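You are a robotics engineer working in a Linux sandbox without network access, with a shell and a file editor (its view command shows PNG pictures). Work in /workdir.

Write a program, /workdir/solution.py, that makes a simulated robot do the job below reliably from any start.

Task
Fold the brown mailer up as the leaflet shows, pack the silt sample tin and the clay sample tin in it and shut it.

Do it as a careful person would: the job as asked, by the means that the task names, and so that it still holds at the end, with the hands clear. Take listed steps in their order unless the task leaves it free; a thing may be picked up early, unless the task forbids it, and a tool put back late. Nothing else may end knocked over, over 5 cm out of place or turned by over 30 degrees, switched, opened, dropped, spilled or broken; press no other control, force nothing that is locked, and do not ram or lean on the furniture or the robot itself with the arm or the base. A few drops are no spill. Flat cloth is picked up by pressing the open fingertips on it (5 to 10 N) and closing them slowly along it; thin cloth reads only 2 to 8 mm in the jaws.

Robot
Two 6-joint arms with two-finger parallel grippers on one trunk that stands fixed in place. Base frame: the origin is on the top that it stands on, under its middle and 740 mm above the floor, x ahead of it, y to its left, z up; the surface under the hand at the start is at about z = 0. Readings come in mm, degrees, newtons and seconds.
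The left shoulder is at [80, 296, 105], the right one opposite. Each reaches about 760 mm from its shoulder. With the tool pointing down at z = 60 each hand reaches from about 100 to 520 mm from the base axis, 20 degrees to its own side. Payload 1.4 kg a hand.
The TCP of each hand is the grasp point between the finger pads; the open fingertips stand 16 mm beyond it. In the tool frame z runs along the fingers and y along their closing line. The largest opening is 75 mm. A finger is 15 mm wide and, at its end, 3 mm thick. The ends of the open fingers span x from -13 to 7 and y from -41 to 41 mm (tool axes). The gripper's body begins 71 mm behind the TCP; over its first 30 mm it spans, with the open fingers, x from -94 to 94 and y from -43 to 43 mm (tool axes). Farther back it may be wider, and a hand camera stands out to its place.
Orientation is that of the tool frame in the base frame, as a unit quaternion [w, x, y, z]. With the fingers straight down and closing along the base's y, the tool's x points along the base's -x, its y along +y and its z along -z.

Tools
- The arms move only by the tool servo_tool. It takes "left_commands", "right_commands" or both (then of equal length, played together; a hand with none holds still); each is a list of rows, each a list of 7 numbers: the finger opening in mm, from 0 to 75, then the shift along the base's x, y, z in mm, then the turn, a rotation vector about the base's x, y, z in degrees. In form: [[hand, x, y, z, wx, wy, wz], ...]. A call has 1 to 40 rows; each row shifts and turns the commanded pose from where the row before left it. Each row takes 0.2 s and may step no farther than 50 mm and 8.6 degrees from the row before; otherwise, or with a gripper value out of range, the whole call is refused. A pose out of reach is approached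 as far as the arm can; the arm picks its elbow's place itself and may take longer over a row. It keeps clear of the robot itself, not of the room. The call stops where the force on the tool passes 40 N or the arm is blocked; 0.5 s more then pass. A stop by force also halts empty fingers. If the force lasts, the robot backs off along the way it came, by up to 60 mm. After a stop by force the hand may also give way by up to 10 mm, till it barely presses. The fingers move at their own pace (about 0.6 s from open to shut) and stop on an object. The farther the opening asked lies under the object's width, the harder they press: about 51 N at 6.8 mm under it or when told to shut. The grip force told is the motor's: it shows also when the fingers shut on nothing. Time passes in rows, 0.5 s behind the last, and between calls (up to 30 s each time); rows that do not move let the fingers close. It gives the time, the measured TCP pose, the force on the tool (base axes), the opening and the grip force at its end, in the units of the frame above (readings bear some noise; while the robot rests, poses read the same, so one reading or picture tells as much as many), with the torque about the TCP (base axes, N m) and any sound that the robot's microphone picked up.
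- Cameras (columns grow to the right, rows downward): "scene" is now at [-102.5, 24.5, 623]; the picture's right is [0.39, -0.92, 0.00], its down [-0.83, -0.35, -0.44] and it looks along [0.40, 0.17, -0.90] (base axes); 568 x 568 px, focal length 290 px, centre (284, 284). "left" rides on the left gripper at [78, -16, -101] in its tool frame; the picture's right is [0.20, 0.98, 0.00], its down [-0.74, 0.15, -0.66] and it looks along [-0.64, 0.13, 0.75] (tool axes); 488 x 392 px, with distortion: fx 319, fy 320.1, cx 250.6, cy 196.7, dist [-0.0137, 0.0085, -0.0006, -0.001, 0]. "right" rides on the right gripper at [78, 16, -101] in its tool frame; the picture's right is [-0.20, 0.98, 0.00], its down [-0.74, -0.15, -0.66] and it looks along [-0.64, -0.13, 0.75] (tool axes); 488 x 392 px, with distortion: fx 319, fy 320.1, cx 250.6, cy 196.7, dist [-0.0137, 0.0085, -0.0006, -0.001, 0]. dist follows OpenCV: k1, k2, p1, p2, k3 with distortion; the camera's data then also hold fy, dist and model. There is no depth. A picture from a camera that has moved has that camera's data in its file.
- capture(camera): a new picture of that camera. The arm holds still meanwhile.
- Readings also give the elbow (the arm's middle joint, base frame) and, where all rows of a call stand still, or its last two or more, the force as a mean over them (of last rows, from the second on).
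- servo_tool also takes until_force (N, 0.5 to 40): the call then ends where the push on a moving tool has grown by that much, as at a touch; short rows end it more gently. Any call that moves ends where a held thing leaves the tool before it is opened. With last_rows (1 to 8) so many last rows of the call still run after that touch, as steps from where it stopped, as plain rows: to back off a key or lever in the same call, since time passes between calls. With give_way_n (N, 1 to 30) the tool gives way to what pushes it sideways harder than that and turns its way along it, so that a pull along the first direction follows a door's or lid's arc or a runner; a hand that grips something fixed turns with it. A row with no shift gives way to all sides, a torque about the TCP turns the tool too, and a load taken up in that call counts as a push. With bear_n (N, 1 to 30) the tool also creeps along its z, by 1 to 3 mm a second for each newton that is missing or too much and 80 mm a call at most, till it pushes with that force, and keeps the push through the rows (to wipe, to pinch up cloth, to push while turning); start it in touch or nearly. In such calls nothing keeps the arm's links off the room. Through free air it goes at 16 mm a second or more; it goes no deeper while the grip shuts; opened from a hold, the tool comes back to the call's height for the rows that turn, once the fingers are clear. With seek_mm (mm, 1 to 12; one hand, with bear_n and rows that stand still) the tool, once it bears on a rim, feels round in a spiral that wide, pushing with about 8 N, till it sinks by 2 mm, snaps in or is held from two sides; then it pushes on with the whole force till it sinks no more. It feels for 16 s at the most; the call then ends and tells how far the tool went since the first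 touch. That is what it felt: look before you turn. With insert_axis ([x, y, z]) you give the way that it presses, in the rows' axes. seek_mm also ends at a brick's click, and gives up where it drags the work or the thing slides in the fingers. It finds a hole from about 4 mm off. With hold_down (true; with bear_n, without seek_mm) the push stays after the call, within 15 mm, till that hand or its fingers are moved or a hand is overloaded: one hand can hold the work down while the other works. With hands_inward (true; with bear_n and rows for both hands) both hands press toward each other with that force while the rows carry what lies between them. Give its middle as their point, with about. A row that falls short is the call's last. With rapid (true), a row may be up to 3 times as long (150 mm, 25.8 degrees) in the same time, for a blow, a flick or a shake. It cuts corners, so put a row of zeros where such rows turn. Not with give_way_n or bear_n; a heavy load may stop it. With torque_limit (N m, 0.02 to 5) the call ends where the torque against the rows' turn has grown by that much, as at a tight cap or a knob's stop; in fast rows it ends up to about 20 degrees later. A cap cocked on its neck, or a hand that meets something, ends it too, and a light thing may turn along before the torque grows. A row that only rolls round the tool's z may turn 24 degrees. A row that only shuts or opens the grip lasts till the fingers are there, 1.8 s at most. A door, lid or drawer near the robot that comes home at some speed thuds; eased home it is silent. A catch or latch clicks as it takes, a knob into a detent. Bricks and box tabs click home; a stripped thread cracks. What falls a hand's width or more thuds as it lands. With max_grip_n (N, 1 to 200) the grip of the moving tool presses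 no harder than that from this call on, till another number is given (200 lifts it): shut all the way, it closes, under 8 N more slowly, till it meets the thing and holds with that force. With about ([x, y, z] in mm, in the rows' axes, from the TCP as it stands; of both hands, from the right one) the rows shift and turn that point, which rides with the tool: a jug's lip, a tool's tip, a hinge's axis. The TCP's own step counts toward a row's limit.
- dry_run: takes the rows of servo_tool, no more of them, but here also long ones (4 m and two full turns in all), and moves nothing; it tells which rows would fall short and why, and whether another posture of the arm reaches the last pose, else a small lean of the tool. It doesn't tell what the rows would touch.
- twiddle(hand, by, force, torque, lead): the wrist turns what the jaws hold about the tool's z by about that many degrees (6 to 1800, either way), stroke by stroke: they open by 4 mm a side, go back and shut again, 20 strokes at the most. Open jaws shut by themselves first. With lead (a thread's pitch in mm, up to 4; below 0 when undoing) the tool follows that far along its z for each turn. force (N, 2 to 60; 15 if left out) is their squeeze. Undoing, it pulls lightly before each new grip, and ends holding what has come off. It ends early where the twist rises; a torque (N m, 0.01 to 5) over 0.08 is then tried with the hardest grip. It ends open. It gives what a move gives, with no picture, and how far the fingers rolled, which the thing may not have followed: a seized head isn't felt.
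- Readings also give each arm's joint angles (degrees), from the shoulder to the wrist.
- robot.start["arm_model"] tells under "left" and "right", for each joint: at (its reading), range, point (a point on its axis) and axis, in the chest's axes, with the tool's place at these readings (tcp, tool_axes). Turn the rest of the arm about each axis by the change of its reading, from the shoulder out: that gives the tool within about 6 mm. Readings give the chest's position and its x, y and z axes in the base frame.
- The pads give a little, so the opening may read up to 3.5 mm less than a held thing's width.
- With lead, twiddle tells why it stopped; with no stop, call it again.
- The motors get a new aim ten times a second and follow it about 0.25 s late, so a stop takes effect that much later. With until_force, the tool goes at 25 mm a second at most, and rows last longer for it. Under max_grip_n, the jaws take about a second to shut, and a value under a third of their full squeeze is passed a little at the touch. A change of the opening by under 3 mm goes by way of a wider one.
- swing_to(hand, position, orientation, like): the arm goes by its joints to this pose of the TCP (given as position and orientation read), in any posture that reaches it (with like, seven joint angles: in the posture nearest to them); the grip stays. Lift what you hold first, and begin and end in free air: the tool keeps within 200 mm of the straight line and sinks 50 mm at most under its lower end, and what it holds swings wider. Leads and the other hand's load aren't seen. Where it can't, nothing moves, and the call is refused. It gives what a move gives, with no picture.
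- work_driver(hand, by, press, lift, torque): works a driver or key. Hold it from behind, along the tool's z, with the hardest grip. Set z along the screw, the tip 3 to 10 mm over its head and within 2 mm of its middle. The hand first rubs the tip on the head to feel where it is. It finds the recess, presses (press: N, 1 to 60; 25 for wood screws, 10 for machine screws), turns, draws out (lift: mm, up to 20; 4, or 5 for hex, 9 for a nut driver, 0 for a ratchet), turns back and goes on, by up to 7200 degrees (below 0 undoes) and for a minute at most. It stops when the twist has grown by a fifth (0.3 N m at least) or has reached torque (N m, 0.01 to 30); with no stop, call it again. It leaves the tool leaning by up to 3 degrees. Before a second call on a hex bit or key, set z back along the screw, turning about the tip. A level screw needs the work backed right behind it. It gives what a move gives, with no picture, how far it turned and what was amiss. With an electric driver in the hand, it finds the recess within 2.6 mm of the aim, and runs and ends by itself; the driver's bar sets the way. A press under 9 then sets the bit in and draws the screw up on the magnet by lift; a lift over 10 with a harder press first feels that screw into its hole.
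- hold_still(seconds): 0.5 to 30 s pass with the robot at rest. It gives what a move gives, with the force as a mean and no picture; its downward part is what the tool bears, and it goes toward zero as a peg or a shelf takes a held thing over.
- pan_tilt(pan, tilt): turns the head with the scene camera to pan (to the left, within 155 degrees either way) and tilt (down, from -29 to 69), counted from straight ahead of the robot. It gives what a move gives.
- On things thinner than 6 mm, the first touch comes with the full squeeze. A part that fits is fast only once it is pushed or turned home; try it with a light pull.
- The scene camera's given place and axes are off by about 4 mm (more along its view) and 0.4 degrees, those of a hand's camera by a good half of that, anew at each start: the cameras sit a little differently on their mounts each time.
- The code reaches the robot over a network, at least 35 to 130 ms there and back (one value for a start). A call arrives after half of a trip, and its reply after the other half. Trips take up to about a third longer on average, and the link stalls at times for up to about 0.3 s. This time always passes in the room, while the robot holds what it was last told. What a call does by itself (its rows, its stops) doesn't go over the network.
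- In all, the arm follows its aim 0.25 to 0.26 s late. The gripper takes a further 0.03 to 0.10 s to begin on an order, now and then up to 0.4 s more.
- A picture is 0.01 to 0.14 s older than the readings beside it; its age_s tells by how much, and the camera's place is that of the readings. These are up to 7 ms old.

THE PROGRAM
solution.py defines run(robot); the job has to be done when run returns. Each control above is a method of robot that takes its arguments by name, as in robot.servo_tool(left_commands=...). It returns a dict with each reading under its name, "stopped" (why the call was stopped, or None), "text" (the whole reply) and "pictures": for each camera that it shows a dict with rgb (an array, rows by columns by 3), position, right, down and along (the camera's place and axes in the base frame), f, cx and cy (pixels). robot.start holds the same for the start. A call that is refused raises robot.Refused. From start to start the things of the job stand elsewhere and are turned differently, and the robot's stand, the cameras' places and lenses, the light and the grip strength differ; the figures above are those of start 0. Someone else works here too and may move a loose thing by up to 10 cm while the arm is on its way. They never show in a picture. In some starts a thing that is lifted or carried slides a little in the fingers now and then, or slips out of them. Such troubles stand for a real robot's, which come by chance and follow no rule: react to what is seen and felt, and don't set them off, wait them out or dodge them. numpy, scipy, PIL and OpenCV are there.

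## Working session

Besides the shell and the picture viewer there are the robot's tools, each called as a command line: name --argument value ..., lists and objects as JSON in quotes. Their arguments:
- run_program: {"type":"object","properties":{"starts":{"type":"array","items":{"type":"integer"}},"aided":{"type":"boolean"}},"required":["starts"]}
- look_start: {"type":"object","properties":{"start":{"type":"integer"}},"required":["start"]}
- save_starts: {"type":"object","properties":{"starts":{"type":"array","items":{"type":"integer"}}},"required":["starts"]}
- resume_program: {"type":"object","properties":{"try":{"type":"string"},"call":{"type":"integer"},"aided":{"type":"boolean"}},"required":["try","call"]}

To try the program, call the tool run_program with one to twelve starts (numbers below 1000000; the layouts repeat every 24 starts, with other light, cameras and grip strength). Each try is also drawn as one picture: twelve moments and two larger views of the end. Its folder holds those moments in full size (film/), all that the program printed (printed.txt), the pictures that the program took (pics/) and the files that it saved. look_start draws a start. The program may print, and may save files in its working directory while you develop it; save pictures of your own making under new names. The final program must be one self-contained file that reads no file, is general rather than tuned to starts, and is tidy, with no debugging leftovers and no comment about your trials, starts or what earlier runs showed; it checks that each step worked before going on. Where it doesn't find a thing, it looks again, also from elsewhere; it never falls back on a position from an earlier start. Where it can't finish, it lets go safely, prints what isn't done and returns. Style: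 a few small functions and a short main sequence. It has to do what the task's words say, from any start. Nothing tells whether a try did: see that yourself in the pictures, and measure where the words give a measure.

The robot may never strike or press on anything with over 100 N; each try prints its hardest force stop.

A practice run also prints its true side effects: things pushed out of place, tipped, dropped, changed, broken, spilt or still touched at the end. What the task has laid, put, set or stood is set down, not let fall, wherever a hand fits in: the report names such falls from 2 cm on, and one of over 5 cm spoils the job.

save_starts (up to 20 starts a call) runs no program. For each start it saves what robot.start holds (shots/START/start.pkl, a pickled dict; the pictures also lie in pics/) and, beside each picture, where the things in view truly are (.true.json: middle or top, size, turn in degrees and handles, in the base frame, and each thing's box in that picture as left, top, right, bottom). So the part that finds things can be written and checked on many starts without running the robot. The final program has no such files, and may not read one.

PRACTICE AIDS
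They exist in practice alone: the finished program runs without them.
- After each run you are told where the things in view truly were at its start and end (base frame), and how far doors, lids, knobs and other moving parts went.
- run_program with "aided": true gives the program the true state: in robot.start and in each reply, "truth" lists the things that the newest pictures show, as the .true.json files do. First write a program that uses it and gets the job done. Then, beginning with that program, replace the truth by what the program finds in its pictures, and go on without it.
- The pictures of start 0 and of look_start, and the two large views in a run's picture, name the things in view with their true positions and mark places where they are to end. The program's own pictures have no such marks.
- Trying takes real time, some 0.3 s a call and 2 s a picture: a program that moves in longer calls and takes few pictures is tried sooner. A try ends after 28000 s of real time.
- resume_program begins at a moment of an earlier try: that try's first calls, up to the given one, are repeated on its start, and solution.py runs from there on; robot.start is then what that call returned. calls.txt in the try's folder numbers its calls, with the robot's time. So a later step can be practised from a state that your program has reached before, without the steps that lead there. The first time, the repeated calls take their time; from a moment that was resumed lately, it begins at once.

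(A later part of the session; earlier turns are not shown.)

run_program --starts '[18,0,14,2,6,1,3,4]' --aided true

```text
start 18: the program ran to its end; ended at 981 s after 493 calls; force stops 1, the hardest at 43 N; side effects: none; picture: runs/079_start18/film.png
truly, at the start (base frame, mm): brown mailer middle [149.0, 2.0, 2.0], turned -61.0 degrees; silt sample tin middle [273.0, 283.0, 12.0], turned -64.0 degrees; brown mailer inside top [152.0, 4.0, 3.0], turned -61.0 degrees; clay sample tin middle [274.0, -199.0, 12.0], turned -17.0 degrees; brown mailer tuck flap middle [357.0, 117.0, 2.0], turned to -0.0 degrees (shut 90.0, open 0.0); brown mailer left lid wing middle [244.0, 165.0, 2.0], turned to 0.0 degrees (shut 90.0, open 0.0); brown mailer right inner wall middle [234.0, -153.0, 2.0], turned to 0.0 degrees (shut 90.0, open 0.0); brown mailer lid middle [290.0, 80.0, 2.0], turned to -0.0 degrees (shut 90.0, open 0.0); brown mailer right wall top middle [220.0, -126.0, 2.0], turned to 0.0 degrees (shut 90.0, open 0.0); mailer leaflet middle [522.0, 22.0, 133.0], turned -93.0 degrees; brown mailer right back ear middle [271.0, -54.0, 2.0], turned to 0.0 degrees (shut 90.0, open 0.0); brown mailer right outer wall middle [205.0, -99.0, 2.0], turned to -0.0 degrees (shut 90.0, open 0.0); brown mailer left back ear middle [167.0, 136.0, 2.0], turned to 0.0 degrees (shut 90.0, open 0.0); brown mailer right lid wing middle [338.0, -5.0, 2.0], turned to 0.0 degrees (shut 90.0, open 0.0); brown mailer back wall middle [220.0, 42.0, 2.0], turned to -0.0 degrees (shut 90.0, open 0.0); brown mailer right front ear middle [131.0, -131.0, 2.0], turned to -0.0 degrees (shut 90.0, open 0.0)
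truly, at the end (base frame, mm): silt sample tin middle [201.0, -77.0, 15.0], turned 150.0 degrees; brown mailer right wall top middle [203.0, -128.0, 57.0], turned to 80.8 degrees (shut 90.0, open 0.0); brown mailer right inner wall middle [203.0, -124.0, 31.0], turned to 98.3 degrees (shut 90.0, open 0.0); brown mailer left wall top middle [215.0, 42.0, 57.0], turned to 81.6 degrees (shut 90.0, open 0.0); brown mailer lid middle [209.0, -43.0, 54.0], turned to 91.0 degrees (shut 90.0, open 0.0); brown mailer left inner wall middle [214.0, 38.0, 31.0], turned to 97.6 degrees (shut 90.0, open 0.0); brown mailer front wall middle [154.0, -39.0, 29.0], turned to 89.0 degrees (shut 90.0, open 0.0); mailer leaflet middle [522.0, 22.0, 133.0], turned -93.0 degrees
truly, parts that move: brown mailer tuck flap turns from 90 (shut) to 0 (open) degrees: -0 at the start, -0 to 135.3 on the way, 88.6 at the end; brown mailer left lid wing turns from 90 (shut) to 0 (open) degrees: 0 at the start, 0 to 161.9 on the way, 95.8 at the end; brown mailer right inner wall turns from 90 (shut) to 0 (open) degrees: 0 at the start, 0 to 100.4 on the way, 98.3 at the end; brown mailer lid turns from 90 (shut) to 0 (open) degrees: -0 at the start, -2.8 to 91.1 on the way, 91 at the end; brown mailer right wall top turns from 90 (shut) to 0 (open) degrees: 0 at the start, -0.1 to 98.6 on the way, 80.8 at the end; brown mailer right back ear turns from 90 (shut) to 0 (open) degrees: 0 at the start, -37.3 to 156.3 on the way, 89.5 at the end; brown mailer right outer wall turns from 90 (shut) to 0 (open) degrees: -0 at the start, -0 to 90.6 on the way, 89.5 at the end; brown mailer left back ear turns from 90 (shut) to 0 (open) degrees: 0 at the start, -37.3 to 154.3 on the way, 89.4 at the end
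trouble 7 240 Trouble('stopped in row 1 (left hand): the force on the tool passed its limit at 43 N (the readings are from after the s ['raise_back:1668', 'pin_down:1559', 'pin:763'] front=90 back=46 lfea=-35 rfea=-35 rwi=19 @155,9,-90
ALL OK 981.0 front=89 back=91 lid=91 flap=89 lfea=90 lbea=89 lwi=96 lwa=90 lri=82 lli=98 rfea=90 rbea=90 rwi=97 rwa=90 rri=81 rli=98 @209,-43,-94

start 0: the program ran to its end; ended at 308 s after 212 calls; force stops 0; side effects: none; picture: runs/079_start0/film.png
truly, at the start (base frame, mm): brown mailer middle [136.0, 154.0, 2.0], turned -89.0 degrees; silt sample tin middle [117.0, 486.0, 12.0], turned 150.0 degrees; brown mailer inside top [140.0, 154.0, 3.0], turned -89.0 degrees; clay sample tin middle [338.0, -176.0, 12.0], turned 123.0 degrees; brown mailer tuck flap middle [374.0, 158.0, 2.0], turned to -0.0 degrees (shut 90.0, open 0.0); brown mailer left lid wing middle [297.0, 253.0, 2.0], turned to 0.0 degrees (shut 90.0, open 0.0); brown mailer lid middle [298.0, 156.0, 2.0], turned to -0.0 degrees (shut 90.0, open 0.0); mailer leaflet middle [517.0, 105.0, 133.0], turned -80.0 degrees; brown mailer left back ear middle [215.0, 263.0, 2.0], turned to 0.0 degrees (shut 90.0, open 0.0); brown mailer back wall middle [218.0, 155.0, 2.0], turned to -0.0 degrees (shut 90.0, open 0.0); brown mailer right lid wing middle [300.0, 59.0, 2.0], turned to 0.0 degrees (shut 90.0, open 0.0); brown mailer right back ear middle [218.0, 46.0, 2.0], turned to 0.0 degrees (shut 90.0, open 0.0); brown mailer left outer wall middle [134.0, 270.0, 2.0], turned to -0.0 degrees (shut 90.0, open 0.0); brown mailer left wall top middle [134.0, 300.0, 2.0], turned to 0.0 degrees (shut 90.0, open 0.0); brown mailer left inner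 wall middle [133.0, 331.0, 2.0], turned to 0.0 degrees (shut 90.0, open 0.0); brown mailer right outer wall middle [138.0, 38.0, 2.0], turned to -0.0 degrees (shut 90.0, open 0.0)
truly, at the end (base frame, mm): brown mailer middle [131.0, -20.0, 2.0], turned -88.0 degrees; brown mailer inside top [135.0, -20.0, 3.0], turned -88.0 degrees; clay sample tin middle [224.0, -405.0, 12.0], turned 123.0 degrees; brown mailer right lid wing middle [292.0, -108.0, 38.0], turned to 27.1 degrees (shut 90.0, open 0.0); brown mailer left lid wing middle [286.0, 84.0, 29.0], turned to 0.4 degrees (shut 90.0, open 0.0); brown mailer right back ear middle [215.0, -125.0, 8.0], turned to 0.1 degrees (shut 90.0, open 0.0); mailer leaflet middle [517.0, 105.0, 133.0], turned -80.0 degrees; brown mailer right inner wall middle [139.0, -197.0, 2.0], turned to 0.0 degrees (shut 90.0, open 0.0); brown mailer left back ear middle [206.0, 92.0, 9.0], turned to 0.2 degrees (shut 90.0, open 0.0); brown mailer right wall top middle [138.0, -166.0, 2.0], turned to 0.0 degrees (shut 90.0, open 0.0); brown mailer tuck flap middle [363.0, -10.0, 48.0], turned to 0.2 degrees (shut 90.0, open 0.0); brown mailer right outer wall middle [136.0, -136.0, 2.0], turned to 0.0 degrees (shut 90.0, open 0.0); brown mailer left inner wall middle [124.0, 157.0, 2.0], turned to 0.0 degrees (shut 90.0, open 0.0); brown mailer lid middle [289.0, -13.0, 29.0], turned to -1.0 degrees (shut 90.0, open 0.0); brown mailer left wall top middle [125.0, 127.0, 2.0], turned to -0.0 degrees (shut 90.0, open 0.0); brown mailer left outer wall middle [126.0, 96.0, 2.0], turned to 0.1 degrees (shut 90.0, open 0.0)
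truly, parts that move: brown mailer tuck flap turns from 90 (shut) to 0 (open) degrees: -0 at the start, -0 to 0.2 on the way, 0.2 at the end; brown mailer left lid wing turns from 90 (shut) to 0 (open) degrees: 0 at the start, -0.1 to 0.5 on the way, 0.4 at the end; brown mailer lid turns from 90 (shut) to 0 (open) degrees: -0 at the start, -1 to 12.8 on the way, -1 at the end; brown mailer left back ear turns from 90 (shut) to 0 (open) degrees: 0 at the start, 0 to 0.2 on the way, 0.2 at the end; brown mailer back wall turns from 90 (shut) to 0 (open) degrees: -0 at the start, -0.1 to 17.1 on the way, 15.3 at the end; brown mailer right lid wing turns from 90 (shut) to 0 (open) degrees: 0 at the start, 0 to 43.1 on the way, 27.1 at the end; brown mailer right back ear turns from 90 (shut) to 0 (open) degrees: 0 at the start, 0 to 0.1 on the way, 0.1 at the end; brown mailer left outer wall turns from 90 (shut) to 0 (open) degrees: -0 at the start, -0 to 0.1 on the way, 0.1 at the end
trouble 5 160 Trouble('no surface is felt under the fingertips') ['lift_lid:1573', 'pin_down:1559', 'pin:761']  @122,-8,-87
trouble 5 208 Trouble('the lid does not come up') ['lift_lid:1589'] back=15 rwi=27 @131,-20,-88
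FAILED 5 Trouble(Trouble('the lid does not come up')) ['persist:1794'] back=15 rwi=27 @131,-20,-88

start 14: the program ran to its end; ended at 801 s after 431 calls; force stops 4, the hardest at 43 N; side effects: none; picture: runs/079_start14/film.png
truly, at the start (base frame, mm): brown mailer middle [173.0, 141.0, 2.0], turned -114.0 degrees; silt sample tin middle [103.0, 499.0, 12.0], turned -31.0 degrees; brown mailer inside top [176.0, 140.0, 3.0], turned -114.0 degrees; clay sample tin middle [294.0, -195.0, 12.0], turned 76.0 degrees; mailer leaflet middle [521.0, 225.0, 133.0], turned -80.0 degrees; brown mailer left lid wing middle [360.0, 164.0, 2.0], turned to 0.0 degrees (shut 90.0, open 0.0); brown mailer left back ear middle [290.0, 208.0, 2.0], turned to 0.0 degrees (shut 90.0, open 0.0); brown mailer left inner wall middle [245.0, 303.0, 2.0], turned to 0.0 degrees (shut 90.0, open 0.0); brown mailer left wall top middle [232.0, 276.0, 2.0], turned to 0.0 degrees (shut 90.0, open 0.0); brown mailer left outer wall middle [220.0, 247.0, 2.0], turned to -0.0 degrees (shut 90.0, open 0.0); brown mailer lid middle [320.0, 76.0, 2.0], turned to -0.0 degrees (shut 90.0, open 0.0); brown mailer back wall middle [247.0, 108.0, 2.0], turned to -0.0 degrees (shut 90.0, open 0.0); brown mailer tuck flap middle [390.0, 45.0, 2.0], turned to -0.0 degrees (shut 90.0, open 0.0); brown mailer left front ear middle [143.0, 273.0, 2.0], turned to -0.0 degrees (shut 90.0, open 0.0); brown mailer right lid wing middle [282.0, -13.0, 2.0], turned to 0.0 degrees (shut 90.0, open 0.0); brown mailer front wall middle [98.0, 174.0, 2.0], turned to 0.0 degrees (shut 90.0, open 0.0)
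truly, at the end (base frame, mm): brown mailer middle [187.0, -21.0, 2.0], turned -93.0 degrees; brown mailer inside top [191.0, -21.0, 3.0], turned -93.0 degrees; clay sample tin middle [223.0, -400.0, 12.0], turned 76.0 degrees; brown mailer right lid wing middle [262.0, -121.0, 107.0], turned to -5.2 degrees (shut 90.0, open 0.0); brown mailer left lid wing middle [269.0, 73.0, 107.0], turned to 0.2 degrees (shut 90.0, open 0.0); brown mailer tuck flap middle [281.0, -25.0, 181.0], turned to 0.1 degrees (shut 90.0, open 0.0); mailer leaflet middle [521.0, 225.0, 133.0], turned -80.0 degrees; brown mailer right back ear middle [220.0, -105.0, 32.0], turned to 96.3 degrees (shut 90.0, open 0.0); brown mailer lid middle [264.0, -24.0, 106.0], turned to -0.6 degrees (shut 90.0, open 0.0); brown mailer right inner wall middle [178.0, -198.0, 2.0], turned to -0.1 degrees (shut 90.0, open 0.0); brown mailer left inner wall middle [196.0, 156.0, 2.0], turned to 0.8 degrees (shut 90.0, open 0.0); brown mailer right wall top middle [180.0, -167.0, 2.0], turned to 0.0 degrees (shut 90.0, open 0.0); brown mailer left wall top middle [194.0, 126.0, 2.0], turned to -0.8 degrees (shut 90.0, open 0.0); brown mailer right outer wall middle [181.0, -136.0, 2.0], turned to 0.5 degrees (shut 90.0, open 0.0); brown mailer left back ear middle [228.0, 60.0, 32.0], turned to 96.0 degrees (shut 90.0, open 0.0); brown mailer right front ear middle [151.0, -102.0, 29.0], turned to 93.2 degrees (shut 90.0, open 0.0)
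truly, parts that move: brown mailer left lid wing turns from 90 (shut) to 0 (open) degrees: 0 at the start, 0 to 0.3 on the way, 0.2 at the end; brown mailer left back ear turns from 90 (shut) to 0 (open) degrees: 0 at the start, -66.4 to 160.8 on the way, 96 at the end; brown mailer left inner wall turns from 90 (shut) to 0 (open) degrees: 0 at the start, -0.1 to 1.2 on the way, 0.8 at the end; brown mailer left wall top turns from 90 (shut) to 0 (open) degrees: 0 at the start, -1 to 0 on the way, -0.8 at the end; brown mailer left outer wall turns from 90 (shut) to 0 (open) degrees: -0 at the start, -0.1 to 1.9 on the way, 0.7 at the end; brown mailer lid turns from 90 (shut) to 0 (open) degrees: -0 at the start, -9.9 to 13.2 on the way, -0.6 at the end; brown mailer back wall turns from 90 (shut) to 0 (open) degrees: -0 at the start, -0 to 158.6 on the way, 77.7 at the end; brown mailer tuck flap turns from 90 (shut) to 0 (open) degrees: -0 at the start, -0 to 0.2 on the way, 0.1 at the end
trouble 6 226 Trouble('stopped in row 6 (left hand): the force on the tool passed its limit at 40 N (the readings are from after the s ['raise_front:1622', 'stroke:966', 'follow:721'] front=20 back=39 rwi=31 @252,-16,-89
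trouble 8 319 Trouble('stopped in row 16 (right hand): the force on the tool passed its limit at 43 N (the readings are from after the ['fold_ears:1694', 'play_stroke:1552', 'stroke:966'] front=88 back=80 lfea=-40 lbea=-35 rfea=-33 rbea=94 rwi=25 @182,21,-88
trouble 9 393 Trouble('stopped in row 5 (left hand): the force on the tool passed its limit at 42 N (the readings are from after the s ['fold_ears:1694', 'play_stroke:1552', 'stroke:966'] front=89 back=92 lfea=-46 lbea=49 rfea=93 rbea=96 rwi=-5 @178,-23,-94
trouble 9 422 Trouble('stopped in row 20 (left hand): the force on the tool passed its limit at 40 N (the readings are from after the  ['fold_ears:1694', 'play_stroke:1552', 'stroke:966'] front=87 back=77 lfea=-41 lbea=96 rfea=93 rbea=96 rwi=-5 @188,-21,-93
FAILED 9 Trouble(Trouble('stopped in row 20 (left hand): the force on the tool passed its limit at 40 N (the readings are from after the stop); the commanded pose is now the measured one')) ['persist:1794'] front=87 back=78 lfea=-38 lbea=96 rfea=93 rbea=96 rwi=-5 @187,-21,-93

start 2: the program ran to its end; ended at 1036 s after 524 calls; force stops 0; side effects: none; picture: runs/079_start2/film.png
truly, at the start (base frame, mm): brown mailer middle [149.0, -141.0, 2.0], turned -102.0 degrees; silt sample tin middle [100.0, 114.0, 12.0], turned 135.0 degrees; brown mailer inside top [153.0, -142.0, 3.0], turned -102.0 degrees; clay sample tin middle [172.0, -481.0, 12.0], turned -159.0 degrees; mailer leaflet middle [522.0, -202.0, 133.0], turned -81.0 degrees; brown mailer tuck flap middle [381.0, -192.0, 2.0], turned to -0.0 degrees (shut 90.0, open 0.0); brown mailer right lid wing middle [287.0, -270.0, 2.0], turned to 0.0 degrees (shut 90.0, open 0.0); brown mailer lid middle [307.0, -176.0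, 2.0], turned to -0.0 degrees (shut 90.0, open 0.0); brown mailer right back ear middle [204.0, -264.0, 2.0], turned to 0.0 degrees (shut 90.0, open 0.0); brown mailer back wall middle [229.0, -158.0, 2.0], turned to -0.0 degrees (shut 90.0, open 0.0); brown mailer left lid wing middle [328.0, -81.0, 2.0], turned to 0.0 degrees (shut 90.0, open 0.0); brown mailer right outer wall middle [124.0, -254.0, 2.0], turned to -0.0 degrees (shut 90.0, open 0.0); brown mailer right wall top middle [117.0, -284.0, 2.0], turned to 0.0 degrees (shut 90.0, open 0.0); brown mailer left back ear middle [251.0, -52.0, 2.0], turned to 0.0 degrees (shut 90.0, open 0.0); brown mailer right inner wall middle [111.0, -314.0, 2.0], turned to 0.0 degrees (shut 90.0, open 0.0); brown mailer left inner wall middle [187.0, 32.0, 2.0], turned to 0.0 degrees (shut 90.0, open 0.0)
truly, at the end (base frame, mm): silt sample tin middle [208.0, -78.0, 15.0], turned -15.0 degrees; brown mailer right wall top middle [208.0, -129.0, 57.0], turned to 80.3 degrees (shut 90.0, open 0.0); brown mailer right inner wall middle [208.0, -126.0, 31.0], turned to 98.8 degrees (shut 90.0, open 0.0); mailer leaflet middle [523.0, -202.0, 133.0], turned -81.0 degrees; brown mailer left wall top middle [223.0, 40.0, 57.0], turned to 80.4 degrees (shut 90.0, open 0.0); brown mailer lid middle [216.0, -45.0, 54.0], turned to 91.0 degrees (shut 90.0, open 0.0); brown mailer left inner wall middle [222.0, 37.0, 31.0], turned to 98.7 degrees (shut 90.0, open 0.0); brown mailer front wall middle [161.0, -40.0, 29.0], turned to 89.0 degrees (shut 90.0, open 0.0)
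truly, parts that move: brown mailer tuck flap turns from 90 (shut) to 0 (open) degrees: -0 at the start, -1.2 to 123.3 on the way, 88.6 at the end; brown mailer right lid wing turns from 90 (shut) to 0 (open) degrees: 0 at the start, -33.5 to 165.9 on the way, 96 at the end; brown mailer lid turns from 90 (shut) to 0 (open) degrees: -0 at the start, -0 to 91.1 on the way, 91 at the end; brown mailer right back ear turns from 90 (shut) to 0 (open) degrees: 0 at the start, -44.2 to 150.6 on the way, 89.5 at the end; brown mailer back wall turns from 90 (shut) to 0 (open) degrees: -0 at the start, -0 to 152.1 on the way, 91.4 at the end; brown mailer left lid wing turns from 90 (shut) to 0 (open) degrees: 0 at the start, 0 to 164.1 on the way, 97.5 at the end; brown mailer right outer wall turns from 90 (shut) to 0 (open) degrees: -0 at the start, -0 to 90.6 on the way, 89.6 at the end; brown mailer right wall top turns from 90 (shut) to 0 (open) degrees: 0 at the start, -0.1 to 98.9 on the way, 80.3 at the end
trouble 2 100 Trouble('the silt sample tin is not seen') ['clear_table:1208', 'search_tin:1123']  @149,-141,-102
ALL OK 1036.0 front=89 back=91 lid=91 flap=89 lfea=90 lbea=90 lwi=98 lwa=90 lri=80 lli=99 rfea=90 rbea=90 rwi=96 rwa=90 rri=80 rli=99 @215,-45,-95

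start 6: the program ran to its end; ended at 1046 s after 601 calls; force stops 0; side effects: none; picture: runs/079_start6/film.png
truly, at the start (base frame, mm): brown mailer middle [131.0, 134.0, 2.0], turned -110.0 degrees; silt sample tin middle [282.0, 462.0, 12.0], turned 90.0 degrees; brown mailer inside top [135.0, 132.0, 3.0], turned -110.0 degrees; clay sample tin middle [148.0, -184.0, 12.0], turned -1.0 degrees; brown mailer left inner wall middle [192.0, 300.0, 2.0], turned to 0.0 degrees (shut 90.0, open 0.0); brown mailer left wall top middle [181.0, 272.0, 2.0], turned to 0.0 degrees (shut 90.0, open 0.0); brown mailer left front ear middle [93.0, 263.0, 2.0], turned to -0.0 degrees (shut 90.0, open 0.0); brown mailer left outer wall middle [171.0, 243.0, 2.0], turned to -0.0 degrees (shut 90.0, open 0.0); brown mailer right lid wing middle [250.0, -13.0, 2.0], turned to 0.0 degrees (shut 90.0, open 0.0); brown mailer left back ear middle [243.0, 208.0, 2.0], turned to 0.0 degrees (shut 90.0, open 0.0); brown mailer tuck flap middle [354.0, 52.0, 2.0], turned to -0.0 degrees (shut 90.0, open 0.0); brown mailer right back ear middle [169.0, 4.0, 2.0], turned to 0.0 degrees (shut 90.0, open 0.0); brown mailer front wall middle [55.0, 162.0, 2.0], turned to 0.0 degrees (shut 90.0, open 0.0); brown mailer lid middle [282.0, 78.0, 2.0], turned to -0.0 degrees (shut 90.0, open 0.0); brown mailer left lid wing middle [317.0, 169.0, 2.0], turned to 0.0 degrees (shut 90.0, open 0.0); brown mailer right inner wall middle [70.0, -33.0, 2.0], turned to 0.0 degrees (shut 90.0, open 0.0)
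truly, at the end (base frame, mm): silt sample tin middle [199.0, -75.0, 15.0], turned -42.0 degrees; mailer leaflet middle [498.0, 212.0, 133.0], turned -92.0 degrees; brown mailer right wall top middle [200.0, -127.0, 57.0], turned to 81.9 degrees (shut 90.0, open 0.0); brown mailer right outer wall middle [200.0, -130.0, 29.0], turned to 89.5 degrees (shut 90.0, open 0.0); brown mailer right inner wall middle [200.0, -123.0, 30.0], turned to 97.2 degrees (shut 90.0, open 0.0); brown mailer left wall top middle [214.0, 43.0, 57.0], turned to 81.0 degrees (shut 90.0, open 0.0); brown mailer lid middle [207.0, -42.0, 55.0], turned to 89.8 degrees (shut 90.0, open 0.0); brown mailer left outer wall middle [214.0, 47.0, 29.0], turned to 89.6 degrees (shut 90.0, open 0.0); brown mailer left inner wall middle [214.0, 40.0, 31.0], turned to 98.2 degrees (shut 90.0, open 0.0); brown mailer tuck flap middle [156.0, -37.0, 30.0], turned to 89.8 degrees (shut 90.0, open 0.0); brown mailer front wall middle [153.0, -37.0, 29.0], turned to 89.0 degrees (shut 90.0, open 0.0)
truly, parts that move: brown mailer left inner wall turns from 90 (shut) to 0 (open) degrees: 0 at the start, 0 to 110.8 on the way, 98.2 at the end; brown mailer left wall top turns from 90 (shut) to 0 (open) degrees: 0 at the start, -0.9 to 98.5 on the way, 81 at the end; brown mailer left front ear turns from 90 (shut) to 0 (open) degrees: -0 at the start, -70.6 to 166.1 on the way, 89.7 at the end; brown mailer left outer wall turns from 90 (shut) to 0 (open) degrees: -0 at the start, -0.1 to 90.7 on the way, 89.6 at the end; brown mailer right lid wing turns from 90 (shut) to 0 (open) degrees: 0 at the start, -34 to 163.9 on the way, 97.3 at the end; brown mailer left back ear turns from 90 (shut) to 0 (open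) degrees: 0 at the start, -32.3 to 154.7 on the way, 89.6 at the end; brown mailer tuck flap turns from 90 (shut) to 0 (open) degrees: -0 at the start, -0.2 to 137.6 on the way, 89.8 at the end; brown mailer right back ear turns from 90 (shut) to 0 (open) degrees: 0 at the start, -32.3 to 157.4 on the way, 89.4 at the end
ALL OK 1046.0 front=89 back=91 lid=90 flap=90 lfea=90 lbea=90 lwi=97 lwa=90 lri=81 lli=98 rfea=90 rbea=89 rwi=97 rwa=90 rri=82 rli=97 @207,-42,-95

start 1: the program ran to its end; ended at 918 s after 463 calls; force stops 0; side effects: none; picture: runs/079_start1/film.png
truly, at the start (base frame, mm): brown mailer middle [149.0, 128.0, 2.0], turned 117.0 degrees; silt sample tin middle [187.0, -176.0, 12.0], turned -10.0 degrees; brown mailer inside top [146.0, 126.0, 3.0], turned 117.0 degrees; clay sample tin middle [101.0, 555.0, 12.0], turned 125.0 degrees; brown mailer front wall middle [221.0, 165.0, 2.0], turned to 0.0 degrees (shut 90.0, open 0.0); brown mailer right front ear middle [170.0, 261.0, 2.0], turned to -0.0 degrees (shut 90.0, open 0.0); brown mailer left front ear middle [270.0, 68.0, 2.0], turned to -0.0 degrees (shut 90.0, open 0.0); brown mailer right outer wall middle [96.0, 231.0, 2.0], turned to -0.0 degrees (shut 90.0, open 0.0); brown mailer left inner wall middle [231.0, -30.0, 2.0], turned to 0.0 degrees (shut 90.0, open 0.0); brown mailer right wall top middle [82.0, 258.0, 2.0], turned to 0.0 degrees (shut 90.0, open 0.0); brown mailer right inner wall middle [68.0, 285.0, 2.0], turned to 0.0 degrees (shut 90.0, open 0.0); brown mailer left outer wall middle [203.0, 25.0, 2.0], turned to -0.0 degrees (shut 90.0, open 0.0); brown mailer left wall top middle [217.0, -3.0, 2.0], turned to 0.0 degrees (shut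 90.0, open 0.0); brown mailer back wall middle [77.0, 90.0, 2.0], turned to -0.0 degrees (shut 90.0, open 0.0); brown mailer right back ear middle [28.0, 187.0, 2.0], turned to 0.0 degrees (shut 90.0, open 0.0); brown mailer left back ear middle [128.0, -5.0, 2.0], turned to 0.0 degrees (shut 90.0, open 0.0)
truly, at the end (base frame, mm): brown mailer middle [229.0, -3.0, 2.0], turned -61.0 degrees; silt sample tin middle [221.0, -399.0, 12.0], turned -41.0 degrees; brown mailer inside top [232.0, -1.0, 3.0], turned -61.0 degrees; brown mailer left lid wing middle [228.0, 108.0, 110.0], turned to 0.5 degrees (shut 90.0, open 0.0); brown mailer right lid wing middle [325.0, -60.0, 110.0], turned to -7.2 degrees (shut 90.0, open 0.0); brown mailer tuck flap middle [275.0, 23.0, 185.0], turned to -0.0 degrees (shut 90.0, open 0.0); brown mailer right inner wall middle [283.0, -100.0, 24.0], turned to 101.1 degrees (shut 90.0, open 0.0); brown mailer lid middle [276.0, 23.0, 109.0], turned to 0.7 degrees (shut 90.0, open 0.0); brown mailer right outer wall middle [284.0, -101.0, 14.0], turned to 26.8 degrees (shut 90.0, open 0.0); brown mailer right front ear middle [241.0, -88.0, 28.0], turned to 100.7 degrees (shut 90.0, open 0.0); brown mailer right back ear middle [295.0, -58.0, 28.0], turned to 100.6 degrees (shut 90.0, open 0.0); brown mailer left back ear middle [214.0, 85.0, 28.0], turned to 92.7 degrees (shut 90.0, open 0.0); brown mailer left inner wall middle [142.0, 152.0, 2.0], turned to 0.6 degrees (shut 90.0, open 0.0); brown mailer left wall top middle [157.0, 125.0, 2.0], turned to -0.7 degrees (shut 90.0, open 0.0); brown mailer back wall middle [276.0, 24.0, 29.0], turned to 89.8 degrees (shut 90.0, open 0.0); brown mailer left outer wall middle [172.0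, 98.0, 2.0], turned to 0.6 degrees (shut 90.0, open 0.0)
truly, parts that move: brown mailer front wall turns from 90 (shut) to 0 (open) degrees: 0 at the start, -0.2 to 157.2 on the way, 90.3 at the end; brown mailer right front ear turns from 90 (shut) to 0 (open) degrees: -0 at the start, -66.7 to 159.2 on the way, 100.7 at the end; brown mailer left front ear turns from 90 (shut) to 0 (open) degrees: -0 at the start, -37.1 to 159.8 on the way, 95.1 at the end; brown mailer right outer wall turns from 90 (shut) to 0 (open) degrees: -0 at the start, -0.1 to 90.5 on the way, 26.8 at the end; brown mailer left inner wall turns from 90 (shut) to 0 (open) degrees: 0 at the start, 0 to 1 on the way, 0.6 at the end; brown mailer right wall top turns from 90 (shut) to 0 (open) degrees: 0 at the start, -0.1 to 97.9 on the way, 71.8 at the end; brown mailer right inner wall turns from 90 (shut) to 0 (open) degrees: 0 at the start, 0 to 111 on the way, 101.1 at the end; brown mailer left outer wall turns from 90 (shut) to 0 (open) degrees: -0 at the start, -0.1 to 1.1 on the way, 0.6 at the end
trouble 10 433 Trouble('the right side wall is not heard to lock') ['lock_side:1718'] front=91 back=90 lfea=95 lbea=93 rfea=89 rbea=89 rwi=-7 rwa=52 rri=55 rli=63 @222,-10,-60
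trouble 10 462 Trouble('the right side wall is not heard to lock') ['lock_side:1718'] front=90 back=90 lfea=95 lbea=93 rfea=101 rbea=101 rwi=-7 rwa=27 rri=72 rli=101 @229,-3,-61
FAILED 10 Trouble(Trouble('the right side wall is not heard to lock')) ['persist:1794'] front=90 back=90 lfea=95 lbea=93 rfea=101 rbea=101 rwi=-7 rwa=27 rri=72 rli=101 @229,-3,-61

start 3: the program ran to its end; ended at 155 s after 145 calls; force stops 0; side effects: none; picture: runs/079_start3/film.png
truly, at the start (base frame, mm): brown mailer middle [132.0, 124.0, 2.0], turned 99.0 degrees; silt sample tin middle [77.0, -143.0, 12.0], turned 152.0 degrees; brown mailer inside top [128.0, 123.0, 3.0], turned 99.0 degrees; clay sample tin middle [155.0, 450.0, 12.0], turned -6.0 degrees; brown mailer right front ear middle [195.0, 243.0, 2.0], turned to -0.0 degrees (shut 90.0, open 0.0); brown mailer front wall middle [213.0, 136.0, 2.0], turned to 0.0 degrees (shut 90.0, open 0.0); brown mailer right outer wall middle [115.0, 238.0, 2.0], turned to -0.0 degrees (shut 90.0, open 0.0); brown mailer right wall top middle [110.0, 269.0, 2.0], turned to 0.0 degrees (shut 90.0, open 0.0); brown mailer right inner wall middle [105.0, 299.0, 2.0], turned to 0.0 degrees (shut 90.0, open 0.0); brown mailer left front ear middle [228.0, 29.0, 2.0], turned to -0.0 degrees (shut 90.0, open 0.0); brown mailer left inner wall middle [160.0, -51.0, 2.0], turned to 0.0 degrees (shut 90.0, open 0.0); brown mailer left wall top middle [155.0, -21.0, 2.0], turned to 0.0 degrees (shut 90.0, open 0.0); brown mailer right back ear middle [36.0, 219.0, 2.0], turned to 0.0 degrees (shut 90.0, open 0.0); brown mailer left outer wall middle [150.0, 9.0, 2.0], turned to -0.0 degrees (shut 90.0, open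 0.0); brown mailer back wall middle [52.0, 111.0, 2.0], turned to -0.0 degrees (shut 90.0, open 0.0)
truly, at the end (base frame, mm): brown mailer middle [132.0, 124.0, 2.0], turned 99.0 degrees; silt sample tin middle [77.0, -143.0, 12.0], turned 152.0 degrees; brown mailer inside top [128.0, 123.0, 3.0], turned 99.0 degrees; clay sample tin middle [155.0, 450.0, 12.0], turned -6.0 degrees; brown mailer right front ear middle [195.0, 243.0, 2.0], turned to -0.0 degrees (shut 90.0, open 0.0); brown mailer front wall middle [213.0, 136.0, 2.0], turned to 0.0 degrees (shut 90.0, open 0.0); brown mailer right outer wall middle [115.0, 238.0, 2.0], turned to -0.0 degrees (shut 90.0, open 0.0); brown mailer right wall top middle [110.0, 269.0, 2.0], turned to 0.0 degrees (shut 90.0, open 0.0); brown mailer right inner wall middle [105.0, 299.0, 2.0], turned to 0.0 degrees (shut 90.0, open 0.0); brown mailer left front ear middle [228.0, 29.0, 2.0], turned to -0.0 degrees (shut 90.0, open 0.0); brown mailer left inner wall middle [160.0, -51.0, 2.0], turned to 0.0 degrees (shut 90.0, open 0.0); brown mailer right back ear middle [36.0, 219.0, 2.0], turned to 0.0 degrees (shut 90.0, open 0.0); brown mailer left wall top middle [155.0, -21.0, 2.0], turned to 0.0 degrees (shut 90.0, open 0.0); brown mailer left outer wall middle [150.0, 9.0, 2.0], turned to -0.0 degrees (shut 90.0, open 0.0); brown mailer back wall middle [52.0, 111.0, 2.0], turned to -0.0 degrees (shut 90.0, open 0.0); brown mailer left back ear middle [70.0, 4.0, 2.0], turned to 0.0 degrees (shut 90.0, open 0.0)
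truly, parts that move: brown mailer right front ear turns from 90 (shut) to 0 (open) degrees: -0 at the start, -0 to -0 on the way, -0 at the end; brown mailer front wall turns from 90 (shut) to 0 (open) degrees: 0 at the start, 0 to 0 on the way, 0 at the end; brown mailer right outer wall turns from 90 (shut) to 0 (open) degrees: -0 at the start, -0 to -0 on the way, -0 at the end; brown mailer right wall top turns from 90 (shut) to 0 (open) degrees: 0 at the start, 0 to 0 on the way, 0 at the end; brown mailer right inner wall turns from 90 (shut) to 0 (open) degrees: 0 at the start, 0 to 0 on the way, 0 at the end; brown mailer left front ear turns from 90 (shut) to 0 (open) degrees: -0 at the start, -0 to -0 on the way, -0 at the end; brown mailer left inner wall turns from 90 (shut) to 0 (open) degrees: 0 at the start, 0 to 0 on the way, 0 at the end; brown mailer left wall top turns from 90 (shut) to 0 (open) degrees: 0 at the start, 0 to 0 on the way, 0 at the end
trouble 2 100 Trouble('the silt sample tin is not seen') ['clear_table:1208', 'search_tin:1123']  @132,124,99
trouble 2 141 Trouble('the silt sample tin is not seen') ['clear_table:1208', 'search_tin:1123']  @132,124,99
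FAILED 2 Trouble(Trouble('the silt sample tin is not seen')) ['persist:1794']  @132,124,99

start 4: the program ran to its end; ended at 274 s after 239 calls; force stops 0; side effects: none; picture: runs/079_start4/film.png
truly, at the start (base frame, mm): brown mailer middle [158.0, 119.0, 2.0], turned 103.0 degrees; silt sample tin middle [8.0, -101.0, 12.0], turned -104.0 degrees; brown mailer inside top [154.0, 119.0, 3.0], turned 103.0 degrees; clay sample tin middle [16.0, 486.0, 12.0], turned 4.0 degrees; brown mailer right front ear middle [212.0, 243.0, 2.0], turned to -0.0 degrees (shut 90.0, open 0.0); brown mailer front wall middle [237.0, 138.0, 2.0], turned to 0.0 degrees (shut 90.0, open 0.0); brown mailer right outer wall middle [132.0, 232.0, 2.0], turned to -0.0 degrees (shut 90.0, open 0.0); brown mailer right wall top middle [125.0, 262.0, 2.0], turned to 0.0 degrees (shut 90.0, open 0.0); brown mailer right inner wall middle [118.0, 292.0, 2.0], turned to 0.0 degrees (shut 90.0, open 0.0); brown mailer left front ear middle [261.0, 32.0, 2.0], turned to -0.0 degrees (shut 90.0, open 0.0); brown mailer left inner wall middle [198.0, -53.0, 2.0], turned to 0.0 degrees (shut 90.0, open 0.0); brown mailer left wall top middle [191.0, -24.0, 2.0], turned to 0.0 degrees (shut 90.0, open 0.0); brown mailer right back ear middle [56.0, 207.0, 2.0], turned to 0.0 degrees (shut 90.0, open 0.0); brown mailer left outer wall middle [184.0, 6.0, 2.0], turned to -0.0 degrees (shut 90.0, open 0.0); brown mailer back wall middle [79.0, 101.0, 2.0], turned to -0.0 degrees (shut 90.0, open 0.0); brown mailer left back ear middle [105.0, -4.0, 2.0], turned to 0.0 degrees (shut 90.0, open 0.0)
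truly, at the end (base frame, mm): brown mailer middle [158.0, 119.0, 2.0], turned 103.0 degrees; silt sample tin middle [8.0, -101.0, 12.0], turned -104.0 degrees; brown mailer inside top [154.0, 119.0, 3.0], turned 103.0 degrees; clay sample tin middle [16.0, 486.0, 12.0], turned 4.0 degrees; brown mailer right front ear middle [212.0, 243.0, 2.0], turned to -0.0 degrees (shut 90.0, open 0.0); brown mailer front wall middle [237.0, 138.0, 2.0], turned to 0.0 degrees (shut 90.0, open 0.0); brown mailer right outer wall middle [132.0, 232.0, 2.0], turned to -0.0 degrees (shut 90.0, open 0.0); brown mailer right wall top middle [125.0, 262.0, 2.0], turned to 0.0 degrees (shut 90.0, open 0.0); brown mailer right inner wall middle [118.0, 292.0, 2.0], turned to 0.0 degrees (shut 90.0, open 0.0); brown mailer left front ear middle [261.0, 32.0, 2.0], turned to -0.0 degrees (shut 90.0, open 0.0); brown mailer left inner wall middle [198.0, -53.0, 2.0], turned to 0.0 degrees (shut 90.0, open 0.0); brown mailer left wall top middle [191.0, -24.0, 2.0], turned to 0.0 degrees (shut 90.0, open 0.0); brown mailer right back ear middle [56.0, 207.0, 2.0], turned to 0.0 degrees (shut 90.0, open 0.0); brown mailer left outer wall middle [184.0, 6.0, 2.0], turned to -0.0 degrees (shut 90.0, open 0.0); brown mailer back wall middle [79.0, 101.0, 2.0], turned to -0.0 degrees (shut 90.0, open 0.0); brown mailer left back ear middle [105.0, -4.0, 2.0], turned to 0.0 degrees (shut 90.0, open 0.0)
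truly, parts that move: brown mailer right front ear turns from 90 (shut) to 0 (open) degrees: -0 at the start, -0 to -0 on the way, -0 at the end; brown mailer front wall turns from 90 (shut) to 0 (open) degrees: 0 at the start, 0 to 0 on the way, 0 at the end; brown mailer right outer wall turns from 90 (shut) to 0 (open) degrees: -0 at the start, -0 to -0 on the way, -0 at the end; brown mailer right wall top turns from 90 (shut) to 0 (open) degrees: 0 at the start, 0 to 0 on the way, 0 at the end; brown mailer right inner wall turns from 90 (shut) to 0 (open) degrees: 0 at the start, 0 to 0 on the way, 0 at the end; brown mailer left front ear turns from 90 (shut) to 0 (open) degrees: -0 at the start, -0 to -0 on the way, -0 at the end; brown mailer left inner wall turns from 90 (shut) to 0 (open) degrees: 0 at the start, 0 to 0 on the way, 0 at the end; brown mailer left wall top turns from 90 (shut) to 0 (open) degrees: 0 at the start, 0 to 0 on the way, 0 at the end
trouble 2 168 Trouble('the silt sample tin does not stay in the fingers') ['clear_table:1211', 'set_aside:1188', '<genexpr>:1188']  @158,119,103
trouble 2 236 Trouble('the silt sample tin does not stay in the fingers') ['clear_table:1211', 'set_aside:1188', '<genexpr>:1188']  @158,119,103
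FAILED 2 Trouble(Trouble('the silt sample tin does not stay in the fingers')) ['persist:1794']  @158,119,103
```

```bash
cd /workdir/runs; echo "--- 0"; awk '$1>=152' 079_start0/trace.txt | cut -c1-190; echo '--- 18'; awk '$1>=232 && $1<=256' 079_start18/trace.txt | cut -c1-190
```

```text
--- 0
154   look 1.00 err [-8.6  2.3  0.4]   approach<pin_down<lift_lid<persist
160 TROUBLE Trouble('no surface is felt under the fingertips') ['lift_lid:1573', 'pin_down:1559', '_g:1863', 'pin:761', '_g:1863', 'land:757']  @122,-8,-87
166   look 1.00 err [-8.5  2.7 -0.4]   approach<pin_down<lift_lid<persist
169   look 1.00 err [-8.5  2.7 -0.3]   approach<pin_down<lift_lid<persist
174   land l [-0.7 -0.6 -0.7]
176   pin l [-18.8 167.6  -6. ] F[  4.5   0.6 -20.7] g0.0
179   look 1.00 err [-8.8  2.8 -0.3]   approach<prise<lift_lid<persist
182   look 1.00 err [-8.9  2.5 -0.3]   approach<prise<lift_lid<persist
184   land r [ 0.   0.2 -0. ]
186  stroke prise<lift_lid<persist r [107.7 168.3  31.2] F[-9.5 -0.5 -2.3] g0.0 rwi=43 @131,-19,-87
187  stroke lift_lid<persist r [130.7 167.4  53.3] F[-0.   0.5  5.2] g0.0 rwi=18 @131,-19,-87
191   look 1.00 err [-8.6  3.1 -0.3]   approach<pin_down<lift_lid<persist
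193   land l [-0.2 -0.   0.3]
196   pin l [-30.1  -2.   -1.3] F[ -1.3   1.6 -13.9] g0.0
199   look 1.00 err [-8.5  2.8 -0.3]   approach<lift_lid<persist
204  stroke lift_lid<persist r [144.9 109.8 111.4] F[2.9 0.3 5.4] g0.0 back=15 rwi=27 @131,-20,-88
208   look 0.96 err [-8.3  2.9  0.6] back 14  lift_lid<persist
208 TROUBLE Trouble('the lid does not come up') ['lift_lid:1589'] back=15 rwi=27 @131,-20,-88
211 FAILED Trouble(Trouble('the lid does not come up')) ['persist:1794']
--- 18
233   look 0.96 err [ 5.8 -1.2 -0.1] back 48  raise_back<persist
236   look 0.96 err [ 5.8 -1.2 -0.1] back 48  approach<pin_down<raise_back<persist
238   land l [ 0.1  1.  -0.4]
240    ! pin<pin_down<raise_back<persist ['stopped in row 1 (left hand): the force on the tool passed its limit at 43 N (the readings are from after the stop); the commanded pose is now the 
240 TROUBLE Trouble('stopped in row 1 (left hand): the force on the tool passed its limit at 43 N (the readings are from after the stop); the commanded pose is now the measured one') ['raise
250   look 0.89 err [ 5.7 -0.7  0.2] back 48  approach<take_hold<raise_back<persist
251  stroke take_hold<raise_back<persist r [ 25.9 -53.8  27.6] F[-0.3 -0.1  1.6] g2.2 front=90 back=46 lfea=-35 rfea=-35 rwi=19 @154,13,-90
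252  stroke carry<raise_back<persist r [ 24.3 -53.8  27.4] F[ 0.1  0.1 -3.7] g2.2 front=90 back=46 lfea=-35 rfea=-35 rwi=19 @155,13,-90
253   look 0.95 err [ 5.4 -1.  -0.2] back 48  carry<raise_back<persist
```

```bash
cd /workdir/runs; echo "--- 14"; awk '$1>=175' 079_start14/trace.txt | grep -v "look 0.[89]\|look 1" | cut -c1-200 | sed 's/<_logged//; s/<persist//'
```

```text
--- 14
175  stroke lift_lid r [143.1 111.6 112.6] F[6.9 0.6 9.8] g0.0 back=44 rwi=31 @110,15,-90
179 == done 5 clock 269 cpu 1 back=44 rwi=31 @110,15,-90
179 == 6 raising the front wall
186  stroke slide_forward<raise_front<pers l [-76.2  25.9   6. ] F[-0.4 -0.1  1. ] g56.3 back=44 rwi=31 @112,16,-91
187  stroke slide_forward<raise_front<pers r [72.6 22.5  6.7] F[2.1 2.3 3.5] g55.3 back=43 rwi=31 @115,17,-90
189  stroke slide_forward<raise_front<pers l [-74.2  10.1  44.5] F[-2.6 -0.5  6.5] g56.3 back=39 rbea=-2 rwi=31 @236,-6,-91
190  stroke slide_forward<raise_front<pers r [71.4 11.  45.1] F[ 3.2 -0.5  7. ] g55.6 back=39 rwi=31 @235,-6,-92
200  stroke slide_forward<raise_front<pers l [-74.   26.2   7.2] F[ 0.   0.4 -0.7] g56.3 back=39 rwi=31 @237,-6,-92
201  stroke slide_forward<raise_front<pers r [73.9 20.   6.9] F[-0.5  2.3 -2.4] g55.3 back=39 rwi=31 @238,-6,-92
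203  stroke slide_forward<raise_front<pers l [-73.8  12.1  44.5] F[-2.6 -1.2  7.1] g56.3 back=39 rwi=31 @241,-13,-91
204  stroke slide_forward<raise_front<pers r [72.8 12.8 43.9] F[ 4.1 -1.1 10.2] g55.6 back=39 rwi=31 @241,-14,-91
212   land l [-0.3  0.4  0.2]
215   pin l [-42.1  24.5  -0.4] F[ -0.2  -4.5 -22.3] g0.0
220   land r [-0.5 -0.8 -0.2]
222  stroke prise<raise_front r [-24.2 -97.6  29.3] F[-0.4 15.9  1.9] g0.0 front=32 back=39 rwi=31 @241,-14,-91
223  stroke raise_front r [ -24.5 -122.    23.5] F[-0.5  0.2  3.5] g0.0 front=10 back=39 rwi=31 @241,-14,-91
226    ! stroke<raise_front ['stopped in row 6 (left hand): the force on the tool passed its limit at 40 N (the readings are from after the stop); the commanded pose is now the measured one']
226 TROUBLE Trouble('stopped in row 6 (left hand): the force on the tool passed its limit at 40 N (the readings are from after the stop); the commanded pose is now the measured one') ['raise_front:162
237   look 0.77 err [-3.3  1.7  0.7] back 43  approach<pin_down<raise_front
240   look 0.78 err [-3.3  1.8  0.7] back 43  approach<pin_down<raise_front
242   land l [ 0.7 -0.1  0.1]
245   pin l [-42.8  23.5  -0.7] F[ -0.3  -4.7 -22.2] g0.0
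248   look 0.76 err [ 6.6  1.1 -1.2] back 43  approach<prise<raise_front
251   look 0.77 err [ 6.5  0.9 -1.1] back 43  approach<prise<raise_front
253   land r [1.4 0.6 0.1]
255  stroke prise<raise_front r [ -22.7 -101.8   35.2] F[-0.  16.3 -7.5] g0.0 front=42 back=39 rwi=31 @254,-15,-89
256  stroke raise_front r [ -22.7 -125.2   24.8] F[0.1 0.5 0.9] g0.0 front=18 back=39 rwi=31 @254,-15,-89
262  stroke raise_front r [-24.2 -59.3  75. ] F[ 0.3 -0.4  2.4] g0.0 front=95 back=39 lfea=-41 rfea=-41 rwi=31 @254,-16,-89
268 == done 6 clock 437 cpu 5 front=95 back=39 lfea=-41 rfea=-41 rwi=31 @253,-16,-89
268 == 7 raising the back wall
272  stroke take_hold<raise_back r [ 26.5 -56.6  27.7] F[ 0.3 -0.1  0.6] g2.1 front=90 back=39 lfea=-41 rfea=-41 rwi=31 @252,-15,-89
273  stroke carry<raise_back r [ 26.3 -54.7  27. ] F[ 0.1 -0.4 -2. ] g2.1 front=89 back=39 lfea=-41 rfea=-41 rwi=31 @167,9,-90
283   land l [ 0.2 -0.6 -0.4]
286   pin l [-158.3    7.9   -0.8] F[ -0.3   2.1 -23.1] g0.0
293  stroke play_stroke<raise_back r [145.6  85.3 131.4] F[2.  0.8 4. ] g0.0 front=80 back=96 lfea=-40 lbea=-37 rfea=-40 rbea=-37 rwi=24 @166,9,-90
299 == done 7 clock 500 cpu 1 front=81 back=96 lfea=-40 lbea=-37 rfea=-40 rbea=-37 rwi=24 @166,9,-90
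299 == 8 folding the right ears
303  stroke take_hold<fold_ears l [-39.6 -54.4  26.7] F[-2.1 -0.4  5. ] g2.4 front=90 back=94 lfea=-40 lbea=-37 rfea=-40 rbea=-37 rwi=24 @165,9,-90
304  stroke carry<fold_ears l [-43.3 -55.1  25.6] F[-0.9  0.1 -8.7] g2.4 front=90 back=94 lfea=-40 lbea=-37 rfea=-40 rbea=-37 rwi=25 @171,16,-90
309  stroke play_stroke<fold_ears r [143.2  32.   53.5] F[-0.4  0.6  0.2] g0.0 front=90 back=91 lfea=-40 lbea=-37 rfea=-40 rbea=47 rwi=25 @171,16,-90
315  stroke play_stroke<fold_ears r [123.1  17.5  60.9] F[ -8.8   7.7 -14.8] g0.0 front=90 back=80 lfea=-40 lbea=-37 rfea=-40 rbea=94 rwi=25 @171,16,-90
319    ! stroke<play_stroke<fold_ears ['stopped in row 16 (right hand): the force on the tool passed its limit at 43 N (the readings are from after the stop); the commanded pose is now the mea
319 TROUBLE Trouble('stopped in row 16 (right hand): the force on the tool passed its limit at 43 N (the readings are from after the stop); the commanded pose is now the measured one') ['fold_ears:169
334  stroke take_hold<fold_ears l [-41.3 -55.1  27.7] F[ 1.2  0.1 -1.8] g2.4 front=90 back=80 lfea=-40 lbea=-35 rfea=-32 rbea=94 rwi=25 @182,22,-88
335  stroke carry<fold_ears l [-44.3 -54.4  25.6] F[-0.2 -0.  -9.5] g2.4 front=90 back=80 lfea=-40 lbea=-35 rfea=-32 rbea=94 rwi=25 @173,16,-90
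340  stroke play_stroke<fold_ears r [142.2  33.8  53.8] F[0.9 0.5 1.1] g0.0 front=90 back=80 lfea=-40 lbea=-35 rfea=-32 rbea=94 rwi=25 @173,16,-90
346  stroke play_stroke<fold_ears r [121.7  19.2  61.4] F[-2.7  2.3 -4.8] g0.0 front=90 back=80 lfea=-40 lbea=-35 rfea=-32 rbea=96 rwi=25 @173,16,-90
352  stroke play_stroke<fold_ears r [125.6 -21.5  68.9] F[-2.  -0.1 -2.5] g0.0 front=90 back=80 lfea=-40 lbea=-35 rfea=93 rbea=96 rwi=25 @173,15,-90
357  stroke play_stroke<straighten<fold_ea r [159.3  91.7 203.2] F[-0.9 -0.4 -0.4] g0.0 front=90 back=92 lfea=-40 lbea=-35 rfea=93 rbea=96 rwi=25 @173,15,-90
364  stroke play_stroke<fold_ears r [136.7  57.  159.5] F[-0.1 -0.   0. ] g24.1 front=90 back=90 lfea=-40 lbea=-35 rfea=93 rbea=96 rwi=-5 @174,15,-89
369 == done 8 clock 668 cpu 5 front=90 back=90 lfea=-40 lbea=-35 rfea=93 rbea=96 rwi=-5 @174,15,-89
369 == 9 folding the left ears
373  stroke take_hold<fold_ears r [ 39.7 -57.2  30.9] F[ -5.6   0.6 -10.8] g2.4 front=90 back=90 lfea=-40 lbea=-35 rfea=93 rbea=96 rwi=-5 @171,15,-90
374  stroke carry<fold_ears r [ 40.1 -55.3  27.8] F[ -0.1   0.6 -11.7] g2.4 front=90 back=90 lfea=-40 lbea=-35 rfea=93 rbea=96 rwi=-5 @171,-14,-90
380  stroke play_stroke<fold_ears l [-141.9   33.6   53. ] F[-5.   1.1  4.7] g0.0 front=90 back=91 lfea=-40 lbea=49 rfea=93 rbea=96 rwi=-5 @171,-13,-90
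386  stroke play_stroke<fold_ears l [-122.8   21.6   60.2] F[-4.2 -4.9  7.4] g0.0 front=90 back=92 lfea=-40 lbea=49 rfea=93 rbea=96 rwi=-5 @178,-25,-94
393    ! stroke<play_stroke<fold_ears ['stopped in row 5 (left hand): the force on the tool passed its limit at 42 N (the readings are from after the stop); the commanded pose is now the measu
393 TROUBLE Trouble('stopped in row 5 (left hand): the force on the tool passed its limit at 42 N (the readings are from after the stop); the commanded pose is now the measured one') ['fold_ears:1694'
405  stroke take_hold<fold_ears r [ 41.4 -56.5  27. ] F[0.4 0.2 1.6] g2.1 front=90 back=83 lfea=-41 lbea=49 rfea=93 rbea=96 rwi=-5 @178,-25,-93
406  stroke carry<fold_ears r [ 43.8 -54.7  25.1] F[ 1.4 -0.3 -7.2] g2.1 front=90 back=83 lfea=-41 lbea=49 rfea=93 rbea=96 rwi=-5 @174,-19,-91
412  stroke play_stroke<fold_ears l [-140.7   34.1   54.6] F[-6.7  1.2  5.8] g0.0 front=90 back=84 lfea=-41 lbea=52 rfea=93 rbea=96 rwi=-5 @174,-18,-91
418  stroke play_stroke<fold_ears l [-122.8   21.9   59.3] F[-5.2 -7.   9.3] g0.0 front=90 back=77 lfea=-41 lbea=96 rfea=93 rbea=96 rwi=-5 @174,-18,-91
422    ! stroke<play_stroke<fold_ears ['stopped in row 20 (left hand): the force on the tool passed its limit at 40 N (the readings are from after the stop); the commanded pose is now the meas
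422 TROUBLE Trouble('stopped in row 20 (left hand): the force on the tool passed its limit at 40 N (the readings are from after the stop); the commanded pose is now the measured one') ['fold_ears:1694
430 FAILED Trouble(Trouble('stopped in row 20 (left hand): the force on the tool passed its limit at 40 N (the readings are from after the stop); the commanded pose is now the measured one')) ['persis
```

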